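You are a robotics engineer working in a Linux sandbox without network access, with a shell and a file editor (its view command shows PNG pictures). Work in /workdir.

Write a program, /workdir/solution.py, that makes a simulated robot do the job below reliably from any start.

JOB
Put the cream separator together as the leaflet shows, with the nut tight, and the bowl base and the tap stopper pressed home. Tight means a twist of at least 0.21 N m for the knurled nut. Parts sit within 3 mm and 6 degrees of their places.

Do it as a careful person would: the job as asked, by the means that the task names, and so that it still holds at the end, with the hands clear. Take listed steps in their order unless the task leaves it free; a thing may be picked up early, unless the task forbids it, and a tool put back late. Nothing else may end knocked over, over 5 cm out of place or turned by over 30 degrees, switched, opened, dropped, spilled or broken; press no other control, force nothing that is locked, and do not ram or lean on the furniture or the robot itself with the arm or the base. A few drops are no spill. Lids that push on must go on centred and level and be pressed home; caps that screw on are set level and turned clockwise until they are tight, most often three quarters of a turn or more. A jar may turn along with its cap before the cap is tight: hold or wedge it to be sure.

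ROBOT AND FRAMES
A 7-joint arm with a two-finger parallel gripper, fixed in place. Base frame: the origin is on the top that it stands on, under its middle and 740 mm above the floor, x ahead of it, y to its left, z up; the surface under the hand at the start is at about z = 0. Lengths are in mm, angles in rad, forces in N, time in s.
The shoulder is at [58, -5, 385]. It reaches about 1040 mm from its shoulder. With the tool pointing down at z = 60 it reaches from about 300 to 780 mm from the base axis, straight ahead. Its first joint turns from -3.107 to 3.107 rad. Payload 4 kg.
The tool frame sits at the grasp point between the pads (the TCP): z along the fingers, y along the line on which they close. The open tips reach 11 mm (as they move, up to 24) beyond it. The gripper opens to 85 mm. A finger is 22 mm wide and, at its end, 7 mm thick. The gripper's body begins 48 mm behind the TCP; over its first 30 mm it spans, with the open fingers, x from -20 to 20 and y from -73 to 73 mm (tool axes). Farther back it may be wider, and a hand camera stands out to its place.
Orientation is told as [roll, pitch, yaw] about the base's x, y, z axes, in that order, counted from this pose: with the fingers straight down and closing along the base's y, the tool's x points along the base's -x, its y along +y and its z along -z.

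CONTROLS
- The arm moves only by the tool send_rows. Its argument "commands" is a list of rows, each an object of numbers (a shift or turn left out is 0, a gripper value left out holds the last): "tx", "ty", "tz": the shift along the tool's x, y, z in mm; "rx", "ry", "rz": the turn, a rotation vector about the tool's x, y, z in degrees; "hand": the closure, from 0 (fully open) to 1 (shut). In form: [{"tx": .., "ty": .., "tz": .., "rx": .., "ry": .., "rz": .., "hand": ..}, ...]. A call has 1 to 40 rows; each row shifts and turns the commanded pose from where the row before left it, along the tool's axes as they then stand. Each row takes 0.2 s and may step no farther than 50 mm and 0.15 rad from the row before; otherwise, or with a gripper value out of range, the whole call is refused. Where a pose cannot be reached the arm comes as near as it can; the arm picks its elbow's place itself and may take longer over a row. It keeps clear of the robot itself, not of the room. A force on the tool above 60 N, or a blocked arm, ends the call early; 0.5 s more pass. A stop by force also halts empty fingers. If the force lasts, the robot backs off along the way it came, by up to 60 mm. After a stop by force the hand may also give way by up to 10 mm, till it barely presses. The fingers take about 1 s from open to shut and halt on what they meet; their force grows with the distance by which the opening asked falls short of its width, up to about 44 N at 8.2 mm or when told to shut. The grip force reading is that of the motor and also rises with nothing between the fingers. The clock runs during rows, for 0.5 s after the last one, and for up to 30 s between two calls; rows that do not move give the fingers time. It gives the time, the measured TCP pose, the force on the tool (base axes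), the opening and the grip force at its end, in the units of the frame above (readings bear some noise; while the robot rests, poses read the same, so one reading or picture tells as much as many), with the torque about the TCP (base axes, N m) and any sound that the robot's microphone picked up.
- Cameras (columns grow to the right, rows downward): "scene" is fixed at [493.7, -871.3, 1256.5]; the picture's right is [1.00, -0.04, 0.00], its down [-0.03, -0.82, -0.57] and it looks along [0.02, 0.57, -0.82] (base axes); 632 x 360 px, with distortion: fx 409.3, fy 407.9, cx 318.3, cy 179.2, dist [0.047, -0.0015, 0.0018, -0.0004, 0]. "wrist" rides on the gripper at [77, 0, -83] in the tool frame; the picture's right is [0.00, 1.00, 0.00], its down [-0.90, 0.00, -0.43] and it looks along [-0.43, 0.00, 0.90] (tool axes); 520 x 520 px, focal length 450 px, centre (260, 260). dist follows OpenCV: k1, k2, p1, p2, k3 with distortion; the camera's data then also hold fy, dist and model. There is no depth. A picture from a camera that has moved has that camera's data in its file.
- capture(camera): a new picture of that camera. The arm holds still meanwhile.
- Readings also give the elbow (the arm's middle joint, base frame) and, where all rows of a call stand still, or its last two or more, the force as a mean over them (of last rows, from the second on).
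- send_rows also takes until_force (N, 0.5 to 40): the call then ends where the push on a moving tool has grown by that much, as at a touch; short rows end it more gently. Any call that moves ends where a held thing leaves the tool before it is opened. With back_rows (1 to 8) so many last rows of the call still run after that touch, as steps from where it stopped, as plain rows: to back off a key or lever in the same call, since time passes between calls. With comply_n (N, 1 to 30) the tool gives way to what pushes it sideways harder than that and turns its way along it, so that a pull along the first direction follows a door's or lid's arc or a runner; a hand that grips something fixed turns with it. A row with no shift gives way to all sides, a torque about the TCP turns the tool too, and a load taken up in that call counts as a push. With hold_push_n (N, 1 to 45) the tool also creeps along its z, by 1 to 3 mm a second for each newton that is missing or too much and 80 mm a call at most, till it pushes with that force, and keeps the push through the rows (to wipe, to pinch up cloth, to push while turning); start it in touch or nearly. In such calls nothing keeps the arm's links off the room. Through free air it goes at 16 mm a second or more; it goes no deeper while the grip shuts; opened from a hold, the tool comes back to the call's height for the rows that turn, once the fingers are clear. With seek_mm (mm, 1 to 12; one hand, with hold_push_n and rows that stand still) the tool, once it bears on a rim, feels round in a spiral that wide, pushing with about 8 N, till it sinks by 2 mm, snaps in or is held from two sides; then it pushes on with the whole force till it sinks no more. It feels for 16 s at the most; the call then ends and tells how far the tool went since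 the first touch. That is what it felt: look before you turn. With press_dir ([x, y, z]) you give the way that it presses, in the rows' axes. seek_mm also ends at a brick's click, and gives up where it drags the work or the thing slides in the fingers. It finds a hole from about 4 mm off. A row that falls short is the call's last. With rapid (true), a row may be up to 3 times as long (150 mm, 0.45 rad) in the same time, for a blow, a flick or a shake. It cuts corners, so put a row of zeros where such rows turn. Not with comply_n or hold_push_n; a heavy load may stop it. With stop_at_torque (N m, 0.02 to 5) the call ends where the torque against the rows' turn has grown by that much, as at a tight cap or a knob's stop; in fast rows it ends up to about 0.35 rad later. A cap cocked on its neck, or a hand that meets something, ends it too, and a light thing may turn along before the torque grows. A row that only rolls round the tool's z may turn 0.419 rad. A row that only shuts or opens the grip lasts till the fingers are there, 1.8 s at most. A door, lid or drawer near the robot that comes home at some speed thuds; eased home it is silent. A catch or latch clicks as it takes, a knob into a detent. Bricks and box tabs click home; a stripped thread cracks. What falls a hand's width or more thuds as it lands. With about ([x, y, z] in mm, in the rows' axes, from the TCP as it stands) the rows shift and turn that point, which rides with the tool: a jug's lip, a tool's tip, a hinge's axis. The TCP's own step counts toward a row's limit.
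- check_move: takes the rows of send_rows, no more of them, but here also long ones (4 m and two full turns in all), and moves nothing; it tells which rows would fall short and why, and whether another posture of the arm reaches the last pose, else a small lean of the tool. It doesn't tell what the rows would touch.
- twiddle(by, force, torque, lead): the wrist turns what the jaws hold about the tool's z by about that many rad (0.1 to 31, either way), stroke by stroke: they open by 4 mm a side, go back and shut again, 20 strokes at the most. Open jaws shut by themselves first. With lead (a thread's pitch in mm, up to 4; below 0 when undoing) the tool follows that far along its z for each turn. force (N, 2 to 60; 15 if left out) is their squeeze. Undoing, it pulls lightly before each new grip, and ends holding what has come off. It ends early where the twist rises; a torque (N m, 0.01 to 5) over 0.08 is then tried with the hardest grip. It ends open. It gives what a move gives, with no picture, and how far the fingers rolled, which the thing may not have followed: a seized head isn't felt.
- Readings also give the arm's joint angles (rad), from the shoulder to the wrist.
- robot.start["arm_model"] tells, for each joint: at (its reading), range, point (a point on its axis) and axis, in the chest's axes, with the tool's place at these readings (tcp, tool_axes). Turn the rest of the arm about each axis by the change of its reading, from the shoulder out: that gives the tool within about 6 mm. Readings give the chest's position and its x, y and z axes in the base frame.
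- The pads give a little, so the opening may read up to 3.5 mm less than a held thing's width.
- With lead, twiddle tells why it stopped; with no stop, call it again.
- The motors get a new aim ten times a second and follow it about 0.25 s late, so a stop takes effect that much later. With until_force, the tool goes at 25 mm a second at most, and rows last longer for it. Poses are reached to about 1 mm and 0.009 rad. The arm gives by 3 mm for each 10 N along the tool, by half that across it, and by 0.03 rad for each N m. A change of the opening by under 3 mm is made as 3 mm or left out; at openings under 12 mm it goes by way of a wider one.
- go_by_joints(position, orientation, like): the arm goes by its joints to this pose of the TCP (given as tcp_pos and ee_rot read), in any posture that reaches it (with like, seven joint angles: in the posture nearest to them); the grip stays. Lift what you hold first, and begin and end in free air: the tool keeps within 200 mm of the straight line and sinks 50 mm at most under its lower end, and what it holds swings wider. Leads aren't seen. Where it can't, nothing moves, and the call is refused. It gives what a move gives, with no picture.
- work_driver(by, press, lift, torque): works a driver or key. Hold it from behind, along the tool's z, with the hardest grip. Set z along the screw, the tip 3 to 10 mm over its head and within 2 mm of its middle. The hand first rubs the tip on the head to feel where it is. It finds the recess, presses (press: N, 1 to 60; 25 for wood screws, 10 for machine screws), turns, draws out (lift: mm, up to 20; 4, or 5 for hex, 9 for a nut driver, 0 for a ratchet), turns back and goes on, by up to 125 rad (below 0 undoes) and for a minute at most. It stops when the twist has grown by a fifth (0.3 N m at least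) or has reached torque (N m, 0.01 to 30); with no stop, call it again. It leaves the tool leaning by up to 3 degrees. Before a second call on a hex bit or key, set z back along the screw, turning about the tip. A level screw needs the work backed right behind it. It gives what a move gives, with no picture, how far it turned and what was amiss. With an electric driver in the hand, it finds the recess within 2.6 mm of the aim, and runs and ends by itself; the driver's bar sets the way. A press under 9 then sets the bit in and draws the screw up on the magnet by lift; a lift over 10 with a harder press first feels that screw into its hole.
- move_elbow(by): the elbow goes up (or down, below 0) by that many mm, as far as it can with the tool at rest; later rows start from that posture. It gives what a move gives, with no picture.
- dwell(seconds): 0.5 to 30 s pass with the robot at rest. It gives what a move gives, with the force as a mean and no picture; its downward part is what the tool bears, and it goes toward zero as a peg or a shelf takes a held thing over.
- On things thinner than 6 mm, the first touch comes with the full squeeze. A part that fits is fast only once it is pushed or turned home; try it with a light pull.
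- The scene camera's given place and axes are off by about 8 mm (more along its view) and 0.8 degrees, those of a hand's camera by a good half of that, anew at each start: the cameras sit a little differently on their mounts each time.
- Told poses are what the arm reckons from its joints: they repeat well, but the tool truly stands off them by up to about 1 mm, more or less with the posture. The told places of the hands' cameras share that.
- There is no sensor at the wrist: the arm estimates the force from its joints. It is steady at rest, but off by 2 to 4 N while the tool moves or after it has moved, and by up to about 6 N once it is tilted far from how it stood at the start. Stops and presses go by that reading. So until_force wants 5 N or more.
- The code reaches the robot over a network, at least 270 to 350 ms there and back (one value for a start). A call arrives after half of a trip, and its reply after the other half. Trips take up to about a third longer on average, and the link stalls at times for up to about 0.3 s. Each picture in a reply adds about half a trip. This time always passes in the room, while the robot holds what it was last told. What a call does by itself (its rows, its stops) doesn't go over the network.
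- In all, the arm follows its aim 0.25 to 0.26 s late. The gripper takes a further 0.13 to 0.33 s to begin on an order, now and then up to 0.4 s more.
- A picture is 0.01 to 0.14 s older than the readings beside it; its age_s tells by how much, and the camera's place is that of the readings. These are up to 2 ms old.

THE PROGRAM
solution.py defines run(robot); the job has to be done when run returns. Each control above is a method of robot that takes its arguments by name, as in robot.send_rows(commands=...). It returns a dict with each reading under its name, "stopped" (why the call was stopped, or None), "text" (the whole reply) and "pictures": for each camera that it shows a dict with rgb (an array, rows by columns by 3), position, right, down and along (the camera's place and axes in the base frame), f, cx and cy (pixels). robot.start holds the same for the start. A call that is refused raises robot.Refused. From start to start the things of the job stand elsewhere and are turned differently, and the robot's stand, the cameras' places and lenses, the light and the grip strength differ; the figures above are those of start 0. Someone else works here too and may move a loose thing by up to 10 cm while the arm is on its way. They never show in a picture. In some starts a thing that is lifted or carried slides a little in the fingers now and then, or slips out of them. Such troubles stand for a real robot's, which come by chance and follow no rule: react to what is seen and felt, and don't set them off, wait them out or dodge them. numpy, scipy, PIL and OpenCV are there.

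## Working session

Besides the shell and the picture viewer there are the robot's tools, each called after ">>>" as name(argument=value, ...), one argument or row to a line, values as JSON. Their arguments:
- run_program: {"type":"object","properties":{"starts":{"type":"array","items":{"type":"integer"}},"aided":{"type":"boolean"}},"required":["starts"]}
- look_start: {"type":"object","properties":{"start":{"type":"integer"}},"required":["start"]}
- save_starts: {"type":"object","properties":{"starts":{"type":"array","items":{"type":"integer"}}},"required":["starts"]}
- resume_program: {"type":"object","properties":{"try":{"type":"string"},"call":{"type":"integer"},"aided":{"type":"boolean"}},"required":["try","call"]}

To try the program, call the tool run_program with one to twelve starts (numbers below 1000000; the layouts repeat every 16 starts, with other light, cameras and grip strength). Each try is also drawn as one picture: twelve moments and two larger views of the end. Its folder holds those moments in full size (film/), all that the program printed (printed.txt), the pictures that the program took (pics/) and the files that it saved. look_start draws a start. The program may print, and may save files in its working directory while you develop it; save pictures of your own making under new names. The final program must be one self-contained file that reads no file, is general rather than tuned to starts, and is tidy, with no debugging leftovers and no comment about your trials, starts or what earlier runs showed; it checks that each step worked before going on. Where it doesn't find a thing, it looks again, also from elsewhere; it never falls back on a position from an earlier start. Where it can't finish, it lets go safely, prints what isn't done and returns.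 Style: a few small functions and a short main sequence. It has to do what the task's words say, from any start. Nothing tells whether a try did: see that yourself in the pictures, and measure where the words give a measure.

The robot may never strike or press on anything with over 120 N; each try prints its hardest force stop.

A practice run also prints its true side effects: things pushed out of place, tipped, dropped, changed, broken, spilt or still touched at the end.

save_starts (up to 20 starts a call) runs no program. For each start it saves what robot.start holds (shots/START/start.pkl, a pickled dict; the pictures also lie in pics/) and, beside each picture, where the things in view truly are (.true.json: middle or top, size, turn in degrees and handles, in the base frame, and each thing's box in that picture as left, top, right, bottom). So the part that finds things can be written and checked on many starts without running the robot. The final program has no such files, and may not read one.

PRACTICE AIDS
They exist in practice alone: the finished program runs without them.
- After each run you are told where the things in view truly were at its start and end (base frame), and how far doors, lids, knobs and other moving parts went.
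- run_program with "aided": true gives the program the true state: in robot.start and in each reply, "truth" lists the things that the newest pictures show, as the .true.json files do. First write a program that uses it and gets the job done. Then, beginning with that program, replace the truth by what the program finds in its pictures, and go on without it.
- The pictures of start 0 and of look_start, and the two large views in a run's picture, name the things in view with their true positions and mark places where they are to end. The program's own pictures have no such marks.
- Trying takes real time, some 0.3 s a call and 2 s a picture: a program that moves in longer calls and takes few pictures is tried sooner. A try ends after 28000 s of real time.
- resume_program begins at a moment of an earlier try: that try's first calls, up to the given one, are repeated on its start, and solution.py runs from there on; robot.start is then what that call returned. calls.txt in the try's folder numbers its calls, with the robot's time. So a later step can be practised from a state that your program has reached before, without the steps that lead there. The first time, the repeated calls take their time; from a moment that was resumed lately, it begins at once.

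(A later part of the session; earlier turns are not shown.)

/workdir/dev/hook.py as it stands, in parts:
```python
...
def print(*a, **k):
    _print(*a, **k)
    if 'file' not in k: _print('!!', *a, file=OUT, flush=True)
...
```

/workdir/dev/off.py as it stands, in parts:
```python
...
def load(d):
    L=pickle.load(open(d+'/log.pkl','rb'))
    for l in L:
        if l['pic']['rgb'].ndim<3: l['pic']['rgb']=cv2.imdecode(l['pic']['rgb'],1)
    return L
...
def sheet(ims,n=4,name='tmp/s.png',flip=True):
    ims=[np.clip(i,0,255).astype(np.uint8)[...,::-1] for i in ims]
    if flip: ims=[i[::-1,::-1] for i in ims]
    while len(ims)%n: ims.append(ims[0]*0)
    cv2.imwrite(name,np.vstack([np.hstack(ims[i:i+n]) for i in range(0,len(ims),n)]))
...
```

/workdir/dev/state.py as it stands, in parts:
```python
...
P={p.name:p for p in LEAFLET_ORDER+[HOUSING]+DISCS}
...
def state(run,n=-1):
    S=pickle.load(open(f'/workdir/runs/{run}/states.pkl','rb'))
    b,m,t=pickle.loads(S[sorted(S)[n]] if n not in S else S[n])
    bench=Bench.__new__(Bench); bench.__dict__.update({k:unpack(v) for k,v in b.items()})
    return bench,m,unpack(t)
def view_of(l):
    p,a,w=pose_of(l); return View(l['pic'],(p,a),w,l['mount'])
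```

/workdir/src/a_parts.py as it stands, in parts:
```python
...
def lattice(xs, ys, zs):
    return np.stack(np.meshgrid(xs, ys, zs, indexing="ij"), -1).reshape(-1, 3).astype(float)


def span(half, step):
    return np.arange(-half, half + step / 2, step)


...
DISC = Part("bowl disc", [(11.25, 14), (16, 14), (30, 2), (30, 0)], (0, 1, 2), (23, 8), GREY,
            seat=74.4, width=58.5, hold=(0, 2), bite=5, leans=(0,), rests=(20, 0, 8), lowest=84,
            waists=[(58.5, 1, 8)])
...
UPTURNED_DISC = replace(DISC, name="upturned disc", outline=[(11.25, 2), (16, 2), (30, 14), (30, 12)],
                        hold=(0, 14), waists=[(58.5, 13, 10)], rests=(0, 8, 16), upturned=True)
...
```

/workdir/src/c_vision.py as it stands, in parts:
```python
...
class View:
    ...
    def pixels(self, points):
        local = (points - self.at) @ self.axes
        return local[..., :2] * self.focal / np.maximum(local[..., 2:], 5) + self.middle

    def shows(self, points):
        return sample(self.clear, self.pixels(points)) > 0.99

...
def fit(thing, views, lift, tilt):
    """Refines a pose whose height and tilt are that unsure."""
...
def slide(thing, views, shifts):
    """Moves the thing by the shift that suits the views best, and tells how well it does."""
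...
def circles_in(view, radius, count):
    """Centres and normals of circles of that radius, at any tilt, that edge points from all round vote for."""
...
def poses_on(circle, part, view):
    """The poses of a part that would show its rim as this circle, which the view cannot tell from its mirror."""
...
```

```bash
cd /workdir; cat dev/hook.py; cat dev/build.sh; cat dev/sub.py; cat dev/state.py; cat tmp/a.py; cat dev/show.py; ls runs | tail -30; diff src_v3/a_parts.py src/a_parts.py | head -120
```

```text
# ---------------- development hook
import pickle, time, sys, traceback
np.set_printoptions(precision=1, suppress=True, linewidth=200)
LOG = []; OUT = open('dev.txt', 'w'); T0 = time.time()
def dbg(*a):
    print(*a, file=OUT, flush=True)
class Spy:
    def __init__(s, r): s.r = r; s.start = r.start; s.Refused = r.Refused; s.n = 0; s.truth = None; s.clock = 0; s.drop = None; s.fallen = None; s.told = set()
    def __getattr__(s, k):
        def f(**kw):
            fault = False
            if k == 'send_rows' and s.drop is not None:
                rows = kw['commands']
                if s.drop < len(rows):
                    rows = [dict(x) for x in rows[:s.drop + 4]]; rows[s.drop]['hand'] = max(0, 1 - (JOB.arm.opening + 8) / 85)
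                    s.r.send_rows(commands=rows); s.n += 1; s.drop = None; fault = True
                    kw = dict(commands=[{'hand': float(1 - JOB.arm.asked / 85)}])
                else: s.drop -= len(rows)
            try: r = getattr(s.r, k)(**kw)
            except s.Refused as e: dbg(f"    REFUSED {k} {e}"); raise
            s.n += 1
            if fault:
                r['stopped'] = 'FAULT'; s.fallen = JOB.held.part.name
            if k == 'capture' and s.fallen:
                T = [x for x in (r.get('truth') or []) if x['name'] == s.fallen and (x['centre'][2] != 27 or x['tilt'])]
                for x in T:
                    m = f"    fell: {x['name']} {np.round(x['centre'])} tilt {x['tilt']}"
                    if m not in s.told and (s.fallen != 'bowl disc' or x['tilt'] or np.hypot(*(np.array(x['centre']) - JOB.bench.housing.foot)[:2]) > 5 and abs(x['centre'][2] - 27) > .6): dbg(m); s.told.add(m)
            if k == 'send_rows' and 'hand' in kw['commands'][0] and not fault and (JOB.arm.asked or 85) < 84 and kw['commands'][0]['hand'] > 1 - JOB.arm.asked / 85 and sys._getframe(2).f_code.co_name == 'pick': s.fallen = None
            pass; s.clock = r.get('clock', s.clock)
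            if k == 'capture':
                s.truth = r.get('truth'); s.pic = r['pictures'].get('wrist')
            if k == 'send_rows' and 'left the' in str(r.get('stopped')): s.fallen = JOB.todo[0].name
            if k != 'capture' and (r.get('stopped') or k != 'send_rows') or r.get('heard'):
                why = str(r.get('stopped')).replace('the force on the tool changed by as much as was asked', 'force').split('; the commanded')[0]
                dbg(f"    #{s.n} {k[:4]} {[b for a,b in kw.items() if a!='commands']} p={r.get('tcp_pos')} F={r.get('ft_force')} w={r.get('gripper_width')} {r.get('heard') or ''} {r.get('fingers rolled','')} {r['joint angles'] if k == 'go_by_joints' else ''} {why[:150]}")
            return r
        return f
_look = Eye.look
def look(s):
    v = _look(s); who = sys._getframe(1).f_code.co_name
    LOG.append(dict(name=who + ' ' + (JOB.todo[0].name if JOB.todo else ''), pic=dict(SPY.pic), r={k: v for k, v in s.arm.reply.items() if k not in ('pictures', 'text')}, truth=SPY.truth, mount=s.mount, call=SPY.n))
    LOG[-1]['pic']['rgb'] = cv2.imencode('.png', SPY.pic['rgb'])[1]
    return v
Eye.look = look
QS = []
_fit = fit
def fit(*a):
    r = _fit(*a); QS.append(r); return r
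def _sight(name, n):
    f = getattr(Eye, name)
    def g(s, guess, *a):
        QS.clear(); t = None
        try:
            t = f(s, guess, *a); return t
        finally:
            best = max(QS, key=lambda r: r.merit); u = t or best.thing; tr = ''
            c = u.place(UP * u.part.height / 2) + (u.axes[:, 0] * 29 if u.part.tube else 0)
            T = [x for x in (SPY.truth or []) if x['name'] == u.part.name]
            if T:
                x = min(T, key=lambda x: np.linalg.norm(c - x['centre'])); tr = f"err {c - x['centre']} tilt {x['tilt']}"
                if u.part.tube: tr += f" yaw {np.degrees(wrap(angle_of(u.axes[:,0]) - np.radians(x['yaw'] + 90))):.1f}"
            dbg(f"  [{len(LOG)-1}] #{SPY.n} {name[6:] or 'loose'}{'' if t else ' NONE'} q={QS[0].quality:.2f}/{best.quality:.2f} d={u.grip_point - guess.grip_point} turn={np.degrees(turn_of(u.axes @ guess.axes.T))} at={u.foot} {tr}")
            for l in LOG[-n:]: l.update(part=u.part.name, guess=(guess.foot, guess.axes), seen=(u.foot, u.axes), q=best.quality, kind=name)
    setattr(Eye, name, g)
for _n, _k in (('sight', 1), ('sight_held', 1), ('sight_lying', 2), ('sight_seated', 2)): _sight(_n, _k)
def _wrap(name, show):
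    f = getattr(Job, name)
    def g(s, *a, **k):
        r = f(s, *a, **k); m = show(s, r, *a)
        if m: dbg(m)
        return r
    setattr(Job, name, g)
_wrap('pick', lambda s, r, p: f"  picked cost={p.cost:.1f} swing={wrap(p.grasp[0]-bearing(p.thing.foot)):.2f} lean={p.grasp[1]} side={p.grasp[2]} hold={p.thing.part.hold[1]} w={s.arm.opening}")
_wrap('lower', lambda s, r, g: f"  lowered {'ok' if r else 'FAILED'} swing={wrap(tool_angles(s.arm.axes)[0]-bearing(s.arm.point)):.2f} lean={tool_angles(s.arm.axes)[1]:.2f} dz={s.arm.point[2]-carrying(s.held, g)[0][2]:.1f} miss={(s.held.carried_to(s.arm.pose).foot-g.foot)[:2]}")
_find_things = find_things
def find_things(views, parts, housing, pegs=()):
    r = _find_things(views, parts, housing, pegs)
    dbg(f"loose {len(r)}/{len(parts)} " + ' '.join(f"{t.part.name[-8:]}{t.foot.round().astype(int)}" for t in r if len(parts) == 19 or parts[0].name[-4:] == t.part.name[-4:])); return r
_wrap('take_stock', lambda s, r: f"housing {s.bench.housing.foot} front {np.degrees(angle_of(s.bench.housing.axes[:,0])):.0f} mount {s.eye.mount*[1,1,1,1e3,1e3,1e3]}")
_seat = Job.seat
def seat(s, part):
    dbg(f"== {part.name} #{SPY.n} t={SPY.clock} real={time.time()-T0:.0f} cpu={time.process_time():.0f}")
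    if part in (STOPPER,) and 'truth' in SPY.start: SPY.capture(camera='scene')
    STATES[SPY.n] = pickle.dumps(({k: _pack(v) for k, v in s.bench.__dict__.items()}, s.eye.mount, _pack(s.todo)))
    return _seat(s, part)
Job.seat = seat
STATES = {}
def _pack(v):
    if isinstance(v, Thing): return ('T', v.part.name, v.foot, v.axes)
    if isinstance(v, Part): return ('P', v.name)
    if isinstance(v, list): return [_pack(x) for x in v]
    return v
def _unpack(v):
    P = {p.name: p for p in LEAFLET_ORDER + [HOUSING, UPTURNED_DISC]}
    if isinstance(v, tuple) and v and isinstance(v[0], str): return Thing(P[v[1]], v[2], v[3]) if v[0] == 'T' else P[v[1]]
    if isinstance(v, list): return [_unpack(x) for x in v]
    return v
_init = Job.__init__
def init(s, r):
    global JOB; JOB = s; _init(s, r)
Job.__init__ = init
FAULTS = 0
_travel = Job.travel
DROPPED = set()
def travel(s, point, axes, clearance=45, step=40):
    key = len(s.todo)
    if FAULTS and s.arm.load is not None and key not in DROPPED:
        DROPPED.add(key); rng = np.random.default_rng(int(abs(SPY.start['tcp_pos'][1] * 10 + s.bench.pegs[-1][0] * 100)) + key)
        if rng.random() < (FAULTS if s.held.part is not DISC else FAULTS / 2):
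            R = [s.arm.aim, *s.bench.route(s.arm.aim, (point, axes), clearance)]
            n = sum(len(between(a, b, 20 if i == 0 else step)) for i, (a, b) in enumerate(zip(R, R[1:])))
            SPY.drop = int(rng.integers(max(n - 3, 1)))
    try: _travel(s, point, axes, clearance, step)
    finally: SPY.drop = None
Job.travel = travel
_move = Arm.move
def move(s, point, axes=None, step=40):
    try: _move(s, point, axes, step)
    except Trouble as t:
        if 'get where' in str(t): dbg(f"    short: {point} at {s.point} q={np.round(s.reply['joint angles'],2).tolist()} {s.reply['text'][:200]}")
        raise
Arm.move = move
_print = print
def print(*a, **k):
    _print(*a, **k)
    if 'file' not in k: _print('!!', *a, file=OUT, flush=True)
_run = run
RESUME = None; STOP = 99
def run(robot):
    global SPY, LEAFLET_ORDER
    SPY = Spy(robot)
    if RESUME:
        bench, mount, todo = pickle.loads(RESUME)
        bench = {k: _unpack(v) for k, v in bench.items()}; todo = _unpack(todo)
        def take_stock(s):
            s.bench = Bench.__new__(Bench); s.bench.__dict__.update(bench); s.eye.mount = mount; s.todo = list(todo)
        Job.take_stock = take_stock
        LEAFLET_ORDER = list(todo)[:STOP]
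    try:
        _run(SPY)
    finally:
        dbg(f"end #{SPY.n} t={SPY.clock} real={time.time()-T0:.0f} cpu={time.process_time():.0f}")
        pickle.dump(LOG, open('log.pkl', 'wb')); pickle.dump(STATES, open('states.pkl', 'wb'))
cd /workdir
cat src/a_parts.py src/b_arm.py src/c_vision.py src/d_job.py > solution.py
[ "$1" = final ] && exit
cat dev/hook.py >> solution.py
[ -n "$FAULTS" ] && echo "FAULTS = $FAULTS" >> solution.py
[ -n "$STOP" ] && echo "STOP = $STOP" >> solution.py
if [ -n "$1" ]; then python3 - "$1" "$2" >> solution.py <<'P'
import sys,pickle,glob
S=pickle.load(open(sorted(glob.glob(f'runs/{sys.argv[1]}*/states.pkl'))[0],'rb'))
b,m,t=pickle.loads(S[int(sys.argv[2])])
if 'socket' in b:
    r=b['rack']; b['pegs']=r[r[:,3]==14,:3]
print('RESUME =',repr(pickle.dumps((b,m,t))))
P
fi
python3 -c "import solution"; rm -f dev.txt
def sub(f, *pairs):
    s=open('/workdir/src/'+f).read()
    for a,b in pairs:
        assert s.count(a)==1,(f,s.count(a),a)
        s=s.replace(a,b)
    open('/workdir/src/'+f,'w').write(s)
def between(f,a,b,new):
    s=open('/workdir/src/'+f).read()
    i=s.index(a); j=s.index(b,i+1) if b else len(s)
    open('/workdir/src/'+f,'w').write(s[:i]+new+s[j:])
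import sys,glob,pickle
sys.path.insert(0,'/workdir/dev')
from off import *
exec(''.join(open('/workdir/src/'+f).read() for f in ('a_parts.py','b_arm.py','c_vision.py','d_job.py')))
P={p.name:p for p in LEAFLET_ORDER+[HOUSING]+DISCS}
def unpack(v):
    if isinstance(v, tuple) and v and isinstance(v[0], str): return Thing(P[v[1]], v[2], v[3]) if v[0] == 'T' else P[v[1]]
    if isinstance(v, list): return [unpack(x) for x in v]
    return v
def state(run,n=-1):
    S=pickle.load(open(f'/workdir/runs/{run}/states.pkl','rb'))
    b,m,t=pickle.loads(S[sorted(S)[n]] if n not in S else S[n])
    bench=Bench.__new__(Bench); bench.__dict__.update({k:unpack(v) for k,v in b.items()})
    return bench,m,unpack(t)
def view_of(l):
    p,a,w=pose_of(l); return View(l['pic'],(p,a),w,l['mount'])
exec(open('/workdir/dev/state.py').read())
for d,i,x in pickle.load(open('tmp/cases.pkl','rb'))[int(sys.argv[1])::2]:
    if x['centre'][2]<0: continue
    L=pickle.load(open(d+'/log.pkl','rb')); V=[]; c0=np.array(x['centre'])
    S=pickle.load(open(d+'/states.pkl','rb')); n=max(k for k in S if k<=L[i]['call']); b,m,todo=state(d[5:],n)
    for l in L[i:i+8]:
        l['pic']['rgb']=cv2.imdecode(l['pic']['rgb'],1); V.append(view_of(l))
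    t0=time.time(); T=find_things(V,todo,b.housing,b.rack[b.rack[:,3]==14,:3],todo[0]); t0=time.time()-t0
    print(d[5:],i,x['name'],x['tilt'],f"{t0:.0f}s {len(T)}/{len(todo)}",[(t.part.name,(t.middle-c0).round(),round(np.degrees(t.tilt)),round(fit(t,V,1,.01).quality,2)) for t in T if t.tilt>0.003 or np.linalg.norm(t.middle-c0)<25],flush=True)
import sys,glob
sys.path.insert(0,'/workdir/dev')
from off import *
exec(open('/workdir/src/a_parts.py').read()+open('/workdir/src/b_arm.py').read()+open('/workdir/src/c_vision.py').read())
P={p.name:p for p in LEAFLET_ORDER+[UPTURNED_DISC]}
d=sorted(glob.glob(f'/workdir/runs/{sys.argv[1]}*'))[0]
L=load(d); ims=[]
for i in map(int,sys.argv[2:]):
    l=L[i]; p,a,w=pose_of(l); v=View(l['pic'],(p,a),w,l['mount']); im=l['pic']['rgb'].copy()
    im=(255*(im/255.)**0.7).astype(np.uint8)
    if 'seen' in l:
        for key,c in (('guess',(255,0,0)),('seen',(0,255,0))):
            t=Thing(P[l['part']],*l[key]); pts,_=visible_edges(t,v)
            for q in v.pixels(t.place(pts))[::2]: 
                x,y=int(round(q[0])),int(round(q[1]))
                if 0<=x<520 and 0<=y<520: cv2.circle(im,(x,y),1,c,-1)
    im=np.ascontiguousarray(im); cv2.putText(im,f"{i} {l['name']}",(5,15),0,0.5,(255,255,0),1)
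    ims.append(im)
sheet(ims,min(len(ims),3),name='/workdir/tmp/s.png',flip=False)
036_start30
036_start31
037_start21
038_start24
039_start24
040_start32
040_start33
040_start34
040_start35
040_start36
040_start37
040_start38
040_start40
040_start41
040_start44
040_start45
040_start47
041_start48
041_start49
041_start50
041_start51
041_start52
041_start53
041_start54
041_start55
041_start56
041_start57
041_start58
041_start59
042_start37
7a8
> from itertools import combinations_with_replacement, islice, product
32a34,37
> def axes_along(axis):
>     return Rotation.align_vectors(axis, UP)[0].as_matrix()
> 
> 
65a71,76
> def rings(corners):
>     """Points on circles of these radii and heights, and the tangents there."""
>     points = np.vstack([circle(r, z, int(20 + 1.5 * r)) for r, z in corners])
>     return points, level(angle_of(points.T) + np.pi / 2)
> 
> 
71a83,85
> LEANS = span(1.2, 0.2)
> 
> 
85a100
>     waists: tuple = ()           # (width, height, bite) of other holds, for when it lies askew
90a106
>     upturned: bool = False       # this is its shape when it stands on its head
99a116,125
>     @property
>     def steady(self):
>         """The tilt from which it still settles on its foot."""
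>         return 0.85 * np.arctan2(self.radius, self.body[:, 2].mean())
> 
>     @property
>     def other_holds(self):
>         waists = self.waists or [(self.width, self.hold[1], self.bite)]
>         return [replace(self, width=width, hold=(self.hold[0], z), bite=bite, leans=LEANS) for width, z, bite in waists]
> 
102,104c128,132
<         """Points on the circular edges, and the tangents there."""
<         points = np.vstack([circle(r, z, int(20 + 1.5 * r)) for r, z in (self.outline[i] for i in self.edges)])
<         return points, level(angle_of(points.T) + np.pi / 2)
---
>         return rings([self.outline[i] for i in self.edges])
> 
>     @cached_property
>     def underside(self):
>         return rings([self.outline[-1], *[(r, 0) for r, _ in self.outline[:1] if r]])
126c154,155
<             (0, 3, 6), (20, 12), GREY, seat=54, width=14, hold=(0, 90), bite=28, sides=(1,))
---
>             (0, 3, 6), (20, 12), GREY, seat=54, width=14, hold=(0, 90), bite=28, sides=(1,),
>             waists=[(14, 55, 9)])
130c159,160
<                    (20, 11), (0.25, -1.0, 0.4), seat=66.4, width=20.5, hold=(0, 55), bite=20)
---
>                    (20, 11), (0.25, -1.0, 0.4), seat=66.4, width=20.5, hold=(0, 55), bite=20,
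>                    waists=[(20.5, 42, 9)])
132c162,163
<             seat=74.4, width=58.5, hold=(0, 2), bite=5, leans=(0,), rests=(20, 0, 8), lowest=84)
---
>             seat=74.4, width=58.5, hold=(0, 2), bite=5, leans=(0,), rests=(20, 0, 8), lowest=84,
>             waists=[(58.5, 1, 8)])
136c167
<                         hold=(0, 14), bite=11, leans=(1.0,), rests=(0, 8, 16))
---
>                         hold=(0, 14), waists=[(58.5, 13, 10)], rests=(0, 8, 16), upturned=True)
139c170
<             seat=65.4, width=42, hold=(0, 68), bite=11)
---
>             seat=65.4, width=42, hold=(0, 68), bite=11, waists=[(42, 62, 9), (72, 30, 9)])
141c172
<            seat=143.3, width=29.5, hold=(0, 11), bite=8.5)
---
>            seat=143.3, width=29.5, hold=(0, 11), bite=8.5, waists=[(29.5, 5.5, 4)])
150c181
<              seat=153, width=13.5, hold=(0, 23), bite=10.5)
---
>              seat=153, width=13.5, hold=(0, 23), bite=10.5, waists=[(50, 5.5, 4)])
155,157c186
<                leans=(-0.2, -0.3), least=0.3)
< STOPPER_HOLDS = [replace(STOPPER, leans=(0, 0.2, -0.2), width=width, hold=(0, z), bite=bite)
<                  for width, z, bite in ((21.7, 72, 9), (11.6, 50, 5), (11.6, 38, 5), (11.6, 26, 5))]
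---
>                leans=(-0.2, -0.3), least=0.3, waists=[(21.7, 72, 9), (11.6, 50, 5), (11.6, 38, 5), (11.6, 26, 5)])
181c210,214
<         return Thing(self.part, self.foot, Rotation.align_vectors(UP, self.axes[:, 2])[0].as_matrix() @ self.axes)
---
>         """With its axis straight up or down, whichever is nearer."""
>         return self.moved(0, axes_along(self.axes[:, 2] * np.sign(self.axes[2, 2])).T)
> 
>     def laid_at(self, spot):
>         return self.moved(at_height(spot - self.middle, -self.bottom))
190,191c223,237
<     def lies(self):
<         return self.axes[2, 2] < 0.5
---
>     def tilt(self):
>         """The angle by which it has to tip to stand the right way up."""
>         return np.arccos(np.clip(-self.axes[2, 2] if self.part.upturned else self.axes[2, 2], -1, 1))
> 
>     @property
>     def is_level(self):
>         return np.sin(self.tilt) < 0.12
> 
>     @property
>     def middle(self):
>         return self.place(UP * self.part.height / 2)
> 
>     @property
>     def bottom(self):
>         return self.foot[2] + min(0, (self.part.body[:, :3] @ self.axes[2]).min())
```

```bash
cd /workdir; cat src_v3/a_parts.py src_v3/b_arm.py src_v3/c_vision.py src_v3/d_job.py > solution.py; python3 -c "import solution"; sed -i 's/b.rack\[b.rack\[:,3\]==14,:3\]/(b.rack[b.rack[:,3]==14,:3] if hasattr(b,"rack") else ())/' tmp/a.py; (python3 tmp/a.py 0 > tmp/a0.txt 2>&1 &) ; (python3 tmp/a.py 1 > tmp/a1.txt 2>&1 &) ; sleep 1; echo started
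```

```text
started
```

>>> run_program(
  starts=[60],
)

```text
start 60: the program ran to its end; ended at 1113 s after 545 calls; force stops 0; side effects: none; picture: runs/043_start60/film.png
truly, at the start (base frame, mm): sealing ring middle [319.0, -391.0, 20.0], turned 43.0 degrees; milk distributor middle [558.0, -57.0, 28.0], turned -58.0 degrees; bowl disc middle [380.0, -342.0, 27.0], turned 43.0 degrees; bowl disc middle [437.0, -290.0, 27.0], turned 43.0 degrees; bowl disc middle [495.0, -237.0, 27.0], turned 43.0 degrees; bowl disc middle [552.0, -184.0, 27.0], turned 43.0 degrees; bowl disc middle [328.0, -286.0, 27.0], turned 43.0 degrees; bowl disc middle [386.0, -234.0, 27.0], turned 43.0 degrees; bowl disc middle [443.0, -181.0, 27.0], turned 43.0 degrees; top disc middle [501.0, -128.0, 31.0], turned 43.0 degrees; bowl hood middle [759.0, 83.0, 34.0], turned 36.0 degrees; milk spout middle [600.0, 198.0, 21.0], turned -139.0 degrees; cream spout middle [790.0, 333.0, 23.0], turned 33.0 degrees; float chamber middle [382.0, 12.0, 19.0], turned -141.0 degrees; float middle [875.0, 180.0, 12.0], turned 108.0 degrees; milk tank middle [247.0, -157.0, 37.0], turned 43.0 degrees
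truly, at the end (base frame, mm): milk spout middle [505.0, 19.0, 92.0], turned 165.0 degrees; cream spout middle [537.0, 60.0, 128.0], turned -60.0 degrees; float chamber middle [513.0, 46.0, 162.0], turned -126.0 degrees; milk tank middle [514.0, 46.0, 210.0], turned 136.0 degrees; tap stopper middle [514.0, 46.0, 223.0], turned -87.0 degrees; cream separator leaflet middle [319.0, 243.0, 133.0], turned 42.0 degrees
bowl hood: the fingers missed it
```

```bash
cd /workdir; cat tmp/a0.txt tmp/a1.txt
```

```text
036_start24 115 bowl disc 180 62s 13/13 [('upturned disc', array([-0.,  0.,  0.]), 180, np.float64(0.86)), ('tap stopper', array([-250.,  -48.,    1.]), 85, np.float64(0.73))]
040_start32 29 sealing ring 33 59s 18/18 [('bowl disc', array([ 12., -17.,   5.]), 0, np.float64(0.69)), ('tap stopper', array([-221., -124.,  -14.]), 85, np.float64(0.22)), ('sealing ring', array([ 2., -1., -1.]), 31, np.float64(0.68))]
040_start35 62 bowl disc 55 73s 13/13 [('upturned disc', array([ -26., -422.,   73.]), 77, np.float64(0.67)), ('tap stopper', array([-272., -357.,  -70.]), 85, np.float64(0.16))]
040_start36 97 bowl disc 161 59s 14/14 [('upturned disc', array([ 0., -0.,  1.]), 158, np.float64(0.91)), ('tap stopper', array([-326., -239.,   -4.]), 85, np.float64(0.24))]
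040_start36 128 bowl disc 180 59s 14/14 [('upturned disc', array([-0., -1.,  2.]), 177, np.float64(0.95)), ('tap stopper', array([-443., -338.,    1.]), 85, np.float64(0.17))]
040_start38 62 bowl disc 30 57s 13/13 [('bowl disc', array([  2., -80.,   1.]), 29, np.float64(0.85)), ('bowl disc', array([0., 0., 1.]), 30, np.float64(0.82)), ('tap stopper', array([438., 708., -20.]), 85, np.float64(0.25))]
040_start41 45 milk distributor 112 60s 16/17 [('milk distributor', array([-234., -234.,   24.]), 1, np.float64(0.62)), ('tap stopper', array([-559., -299.,  -11.]), 85, np.float64(0.44))]
040_start45 108 bowl disc 134 56s 9/10 [('tap stopper', array([-110., -143.,  -10.]), 85, np.float64(0.31))]
036_start24 136 bowl disc 180 60s 13/13 [('upturned disc', array([-0., -0.,  2.]), 177, np.float64(0.92)), ('tap stopper', array([-249.,  -50.,    1.]), 85, np.float64(0.43))]
040_start32 41 sealing ring 33 78s 18/18 [('bowl disc', array([ 12., -17.,   5.]), 0, np.float64(0.65)), ('tap stopper', array([-213., -127.,  -14.]), 85, np.float64(0.21)), ('sealing ring', array([1., 0., 0.]), 146, np.float64(0.72))]
040_start36 84 bowl disc 161 63s 14/14 [('upturned disc', array([-0., -1., -1.]), 164, np.float64(0.93)), ('tap stopper', array([-340., -234.,   -4.]), 85, np.float64(0.3))]
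040_start36 107 bowl disc 180 57s 14/14 [('upturned disc', array([ 0., -1.,  2.]), 176, np.float64(0.94)), ('tap stopper', array([-431., -348.,    1.]), 85, np.float64(0.22))]
040_start38 41 bowl disc 30 63s 15/15 [('bowl disc', array([0., 0., 1.]), 30, np.float64(0.73)), ('tap stopper', array([-256.,  -92.,  -20.]), 85, np.float64(0.29))]
040_start41 33 milk distributor 112 59s 16/17 [('milk distributor', array([-179., -177.,   23.]), 8, np.float64(0.72)), ('tap stopper', array([-559., -299.,  -11.]), 85, np.float64(0.43))]
040_start44 100 bowl disc 180 59s 12/12 [('upturned disc', array([1., 0., 2.]), 177, np.float64(0.94)), ('top disc', array([ 54., 101.,  19.]), 2, np.float64(0.94)), ('tap stopper', array([-137., -244.,   -7.]), 85, np.float64(0.4))]
040_start45 88 bowl disc 134 58s 13/13 [('bowl disc', array([653., 490., -19.]), 4, np.float64(0.59)), ('tap stopper', array([-110., -147.,  -10.]), 85, np.float64(0.45))]
```

```bash
cd /workdir; cat > tmp/b.py <<'E'
exec(open('/workdir/dev/state.py').read())
ims=[]
for d,i,x in pickle.load(open('tmp/cases.pkl','rb')):
    print(d,i,x['name'],np.round(x['centre']),x['tilt'])
    if (d[5:],i) in (('040_start35',62),('040_start41',33),('040_start45',88)):
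        L=pickle.load(open(d+'/log.pkl','rb')); c=np.array(x['centre']); k=0
        for l in L[i:i+8]:
            l['pic']['rgb']=cv2.imdecode(l['pic']['rgb'],1); v=view_of(l)
            if v.shows(c[None])[0] and k<3:
                p=v.pixels(c).astype(int); im=cv2.copyMakeBorder(l['pic']['rgb'],80,80,80,80,0)[p[1]:p[1]+160,p[0]:p[0]+160]
                ims.append(cv2.resize((255*(im/255.)**.7).astype(np.uint8),None,fx=2.5,fy=2.5)); k+=1
        while k<3: ims.append(ims[-1]*0); k+=1
sheet(ims,3,name='/workdir/tmp/s.png',flip=False)
E
python3 tmp/b.py
```

```text
runs/036_start24 115 bowl disc [581. -40.   7.] 180
runs/036_start24 136 bowl disc [581. -40.   7.] 180
runs/040_start32 29 sealing ring [ 426. -178.   22.] 33
runs/040_start32 41 sealing ring [ 426. -178.   22.] 33
runs/040_start35 62 bowl disc [481.  38.  78.] 55
runs/040_start36 84 bowl disc [ 557. -127.   12.] 161
runs/040_start36 97 bowl disc [ 557. -127.   12.] 161
runs/040_start36 107 bowl disc [662. -18.   7.] 180
runs/040_start36 128 bowl disc [663. -18.   7.] 180
runs/040_start38 41 bowl disc [ 420. -220.   28.] 30
runs/040_start38 62 bowl disc [ 420. -220.   28.] 30
runs/040_start41 33 milk distributor [733. -25.  19.] 112
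runs/040_start41 45 milk distributor [733. -25.  19.] 112
runs/040_start44 100 bowl disc [ 447. -228.   15.] 180
runs/040_start44 111 bowl disc [ 704. -180. -733.] 180
runs/040_start45 88 bowl disc [ 319. -212.   18.] 134
runs/040_start45 108 bowl disc [ 319. -212.   18.] 134
```

View /workdir/tmp/s.png

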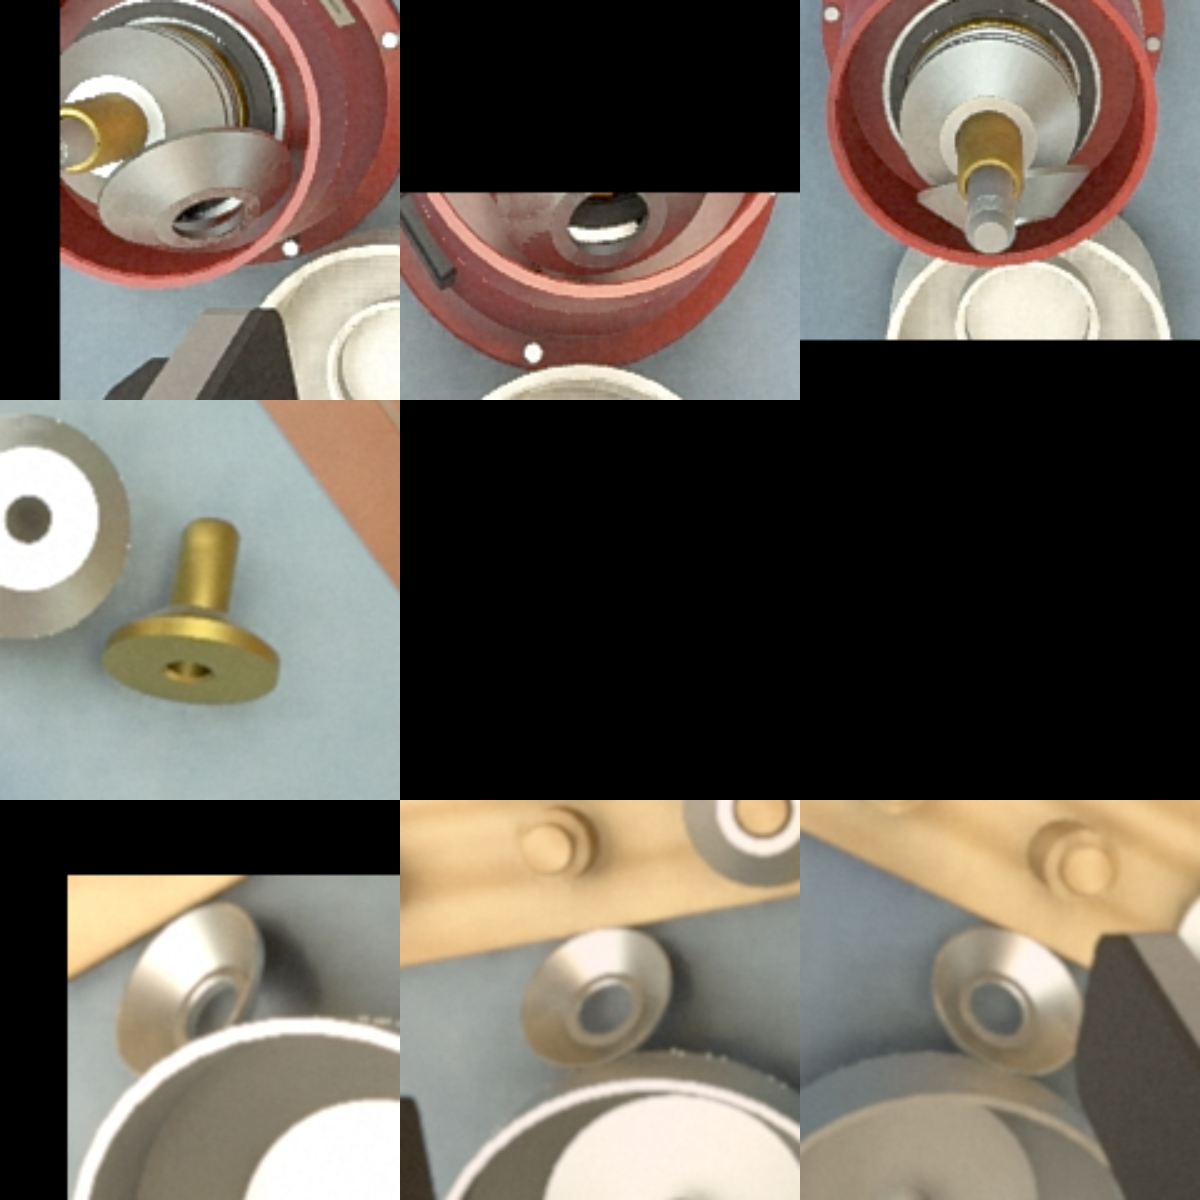

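```bash
cd /workdir; cat > tmp/b.py <<'E'
exec(open('/workdir/dev/state.py').read())
for d,i,x in pickle.load(open('tmp/cases.pkl','rb')):
    if (d[5:],i) in (('040_start41',33),('040_start41',45),('040_start45',88),('040_start45',108)):
        L=pickle.load(open(d+'/log.pkl','rb')); c=np.array(x['centre']); part=P[x['name']]; V=[]
        for l in L[i:i+8]:
            l['pic']['rgb']=cv2.imdecode(l['pic']['rgb'],1); V.append(view_of(l))
        forms=[part,UPTURNED_DISC] if part is DISC else [part]
        for j,v in enumerate(V):
            if v.shows(c[None])[0]:
                C=circles_in(v,part.radius,14); e=np.linalg.norm(v.pixels(C[:,0])-v.pixels(c),axis=1); k=e.argmin()
                print(d[5:],i,j,'rank',k,'px',e[k].round(),C[k].round(2).tolist())
                along=np.outer(span(0.12,0.008),C[k,0]-v.at)
                for t in (t for p in forms for t in poses_on(C[k],p,v)):
                    t,s=slide(t,V,along); t,s=slide(t,V,lattice(span(2,1),span(2,1),[0])); f=fit(fit(t,V,5,.1).thing,V,5,.1)
                    print('     ',t.part.name,round(s,2),(t.middle-c).round(),round(np.degrees(t.tilt)),'bottom',round(t.bottom),'->',round(f.quality,2),(f.thing.middle-c).round(),round(np.degrees(f.thing.tilt)))
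E
python3 tmp/b.py
```

```text
040_start41 33 5 rank 10 px 14.0 [[731.13, -2.21, 70.0], [0.42, 0.83, 0.37]]
      milk distributor 0.2 [ 6. 41. 48.] 68 bottom 29 -> 0.25 [ 7. 39. 43.] 71
      milk distributor 0.18 [-13.  -0.  30.] 112 bottom 29 -> 0.19 [-15.   1.  33.] 113
      milk distributor 0.19 [-14.   9.  64.] 52 bottom 43 -> 0.2 [-16.   9.  63.] 52
      milk distributor 0.16 [ 9. 40. 34.] 128 bottom 29 -> 0.18 [10. 39. 30.] 127
040_start41 45 4 rank 8 px 26.0 [[712.16, -23.63, 20.0], [-0.91, 0.2, 0.37]]
      milk distributor 0.2 [-41.   6.   9.] 68 bottom -10 -> 0.31 [-41.   7.  21.] 61
      milk distributor 0.38 [ 1. -1.  0.] 112 bottom 0 -> 0.65 [1. 1. 1.] 112
      milk distributor 0.23 [-4.  2.  6.] 37 bottom -15 -> 0.18 [-5.  5.  8.] 40
      milk distributor 0.14 [-34.  -9. -21.] 143 bottom -29 -> 0.2 [-35.  -9. -17.] 139
040_start41 45 5 rank 3 px 24.0 [[711.7, -23.89, 20.0], [-0.84, 0.13, 0.52]]
      milk distributor 0.17 [-40.   6.  13.] 58 bottom -8 -> 0.32 [-41.   6.  21.] 61
      milk distributor 0.32 [  2.  -1. -10.] 122 bottom -13 -> 0.33 [ 2. -0. -4.] 119
      milk distributor 0.24 [ 1. -0. 14.] 73 bottom -4 -> 0.27 [ 1.  0. 13.] 74
      milk distributor 0.12 [-46.   7.  -7.] 107 bottom -10 -> 0.15 [-47.   6.  -7.] 105
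040_start41 45 6 rank 11 px 23.0 [[773.85, 41.94, 150.0], [0.99, -0.16, 0.04]]
      milk distributor 0.13 [ 62.  63. 130.] 88 bottom 118 -> 0.12 [ 61.  63. 130.] 85
      milk distributor 0.1 [ 14.  71. 130.] 92 bottom 120 -> 0.09 [ 14.  72. 130.] 97
      milk distributor 0.17 [ 24.  77. 143.] 57 bottom 122 -> 0.11 [ 24.  78. 146.] 56
      milk distributor 0.09 [ 60.  57. 116.] 123 bottom 112 -> 0.1 [ 61.  58. 119.] 122
040_start45 88 0 rank 1 px 6.0 [[321.55, -214.2, 20.0], [-0.96, 0.18, 0.21]]
      bowl disc 0.19 [-1. -1.  3.] 78 bottom -10 -> 0.17 [-1.  0.  1.] 74
      bowl disc 0.24 [ 8. -4.  6.] 43 bottom -2 -> 0.29 [ 7. -4.  8.] 48
      upturned disc 0.15 [ 9. -3.  1.] 102 bottom -10 -> 0.2 [11. -3. -4.] 102
      upturned disc 0.38 [ 0.  1. -3.] 137 bottom -2 -> 0.56 [0. 0. 0.] 133
040_start45 88 1 rank 3 px 1.0 [[319.34, -213.6, 20.0], [-0.63, -0.06, 0.78]]
      bowl disc 0.2 [-1. -2.  6.] 39 bottom 0 -> 0.21 [-1. -0.  6.] 38
      bowl disc 0.21 [ 5. -4.  6.] 45 bottom -3 -> 0.28 [ 6. -3.  8.] 44
      upturned disc 0.1 [ 6. -0. -3.] 141 bottom 0 -> 0.17 [ 6. -0. -5.] 142
      upturned disc 0.36 [-2.  0.  4.] 135 bottom 4 -> 0.56 [0. 0. 1.] 133
040_start45 88 2 rank 4 px 2.0 [[320.9, -213.17, 20.0], [0.14, 0.61, 0.78]]
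      bowl disc 0.18 [3. 4. 6.] 39 bottom 0 -> 0.19 [2. 4. 7.] 40
      bowl disc 0.22 [ 7. -4.  6.] 41 bottom -1 -> 0.28 [ 6. -3.  8.] 44
      upturned disc 0.1 [-0. -4. -3.] 141 bottom 0 -> 0.13 [ 1. -4. -3.] 141
      upturned disc 0.4 [-1.  1. -0.] 139 bottom 2 -> 0.56 [0. 0. 0.] 133
040_start45 108 0 rank 0 px 4.0 [[321.53, -213.37, 20.0], [0.52, -0.36, 0.78]]
      bowl disc 0.28 [ 5. -3.  6.] 39 bottom 0 -> 0.36 [ 6. -3.  8.] 45
      bowl disc 0.19 [-2. -1.  4.] 65 bottom -8 -> 0.15 [-1.  0.  6.] 66
      upturned disc 0.37 [-1.  1. -3.] 141 bottom 0 -> 0.52 [-0.  1.  0.] 134
      upturned disc 0.16 [ 9. -3. -1.] 115 bottom -8 -> 0.19 [10. -3. -1.] 116
040_start45 108 1 rank 0 px 2.0 [[320.65, -213.5, 20.0], [-0.5, -0.38, 0.78]]
      bowl disc 0.15 [-1. -5.  9.] 39 bottom 3 -> 0.19 [-1. -6. 15.] 36
      bowl disc 0.23 [ 6. -3.  6.] 43 bottom -2 -> 0.34 [ 6. -3.  8.] 45
      upturned disc 0.11 [ 5.  1. -3.] 141 bottom 0 -> 0.15 [ 4.  2. -4.] 149
      upturned disc 0.32 [-2.  0. -3.] 137 bottom -2 -> 0.51 [-0.  1.  0.] 134
040_start45 108 2 rank 1 px 2.0 [[321.39, -213.06, 20.0], [0.25, 0.42, 0.87]]
      bowl disc 0.21 [2. 1. 3.] 29 bottom 0 -> 0.19 [2. 2. 5.] 34
      bowl disc 0.26 [ 6. -3.  9.] 45 bottom 1 -> 0.34 [ 6. -3.  8.] 44
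      upturned disc 0.14 [-0. -3. -4.] 151 bottom 2 -> 0.16 [-0. -4. -3.] 147
      upturned disc 0.43 [-0.  1.  0.] 135 bottom 1 -> 0.53 [-0.  1.  0.] 133
040_start45 108 3 rank 6 px 99.0 [[395.75, -143.94, 150.0], [0.74, -0.13, 0.66]]
      bowl disc 0.16 [ 81.  64. 131.] 49 bottom 122 -> 0.11 [ 82.  62. 131.] 48
      bowl disc 0.11 [ 70.  71. 135.] 83 bottom 122 -> 0.12 [ 71.  69. 136.] 78
      upturned disc 0.12 [ 71.  67. 127.] 131 bottom 126 -> 0.12 [ 70.  68. 131.] 133
      upturned disc 0.15 [ 80.  64. 133.] 97 bottom 122 -> 0.12 [ 80.  63. 134.] 102
```

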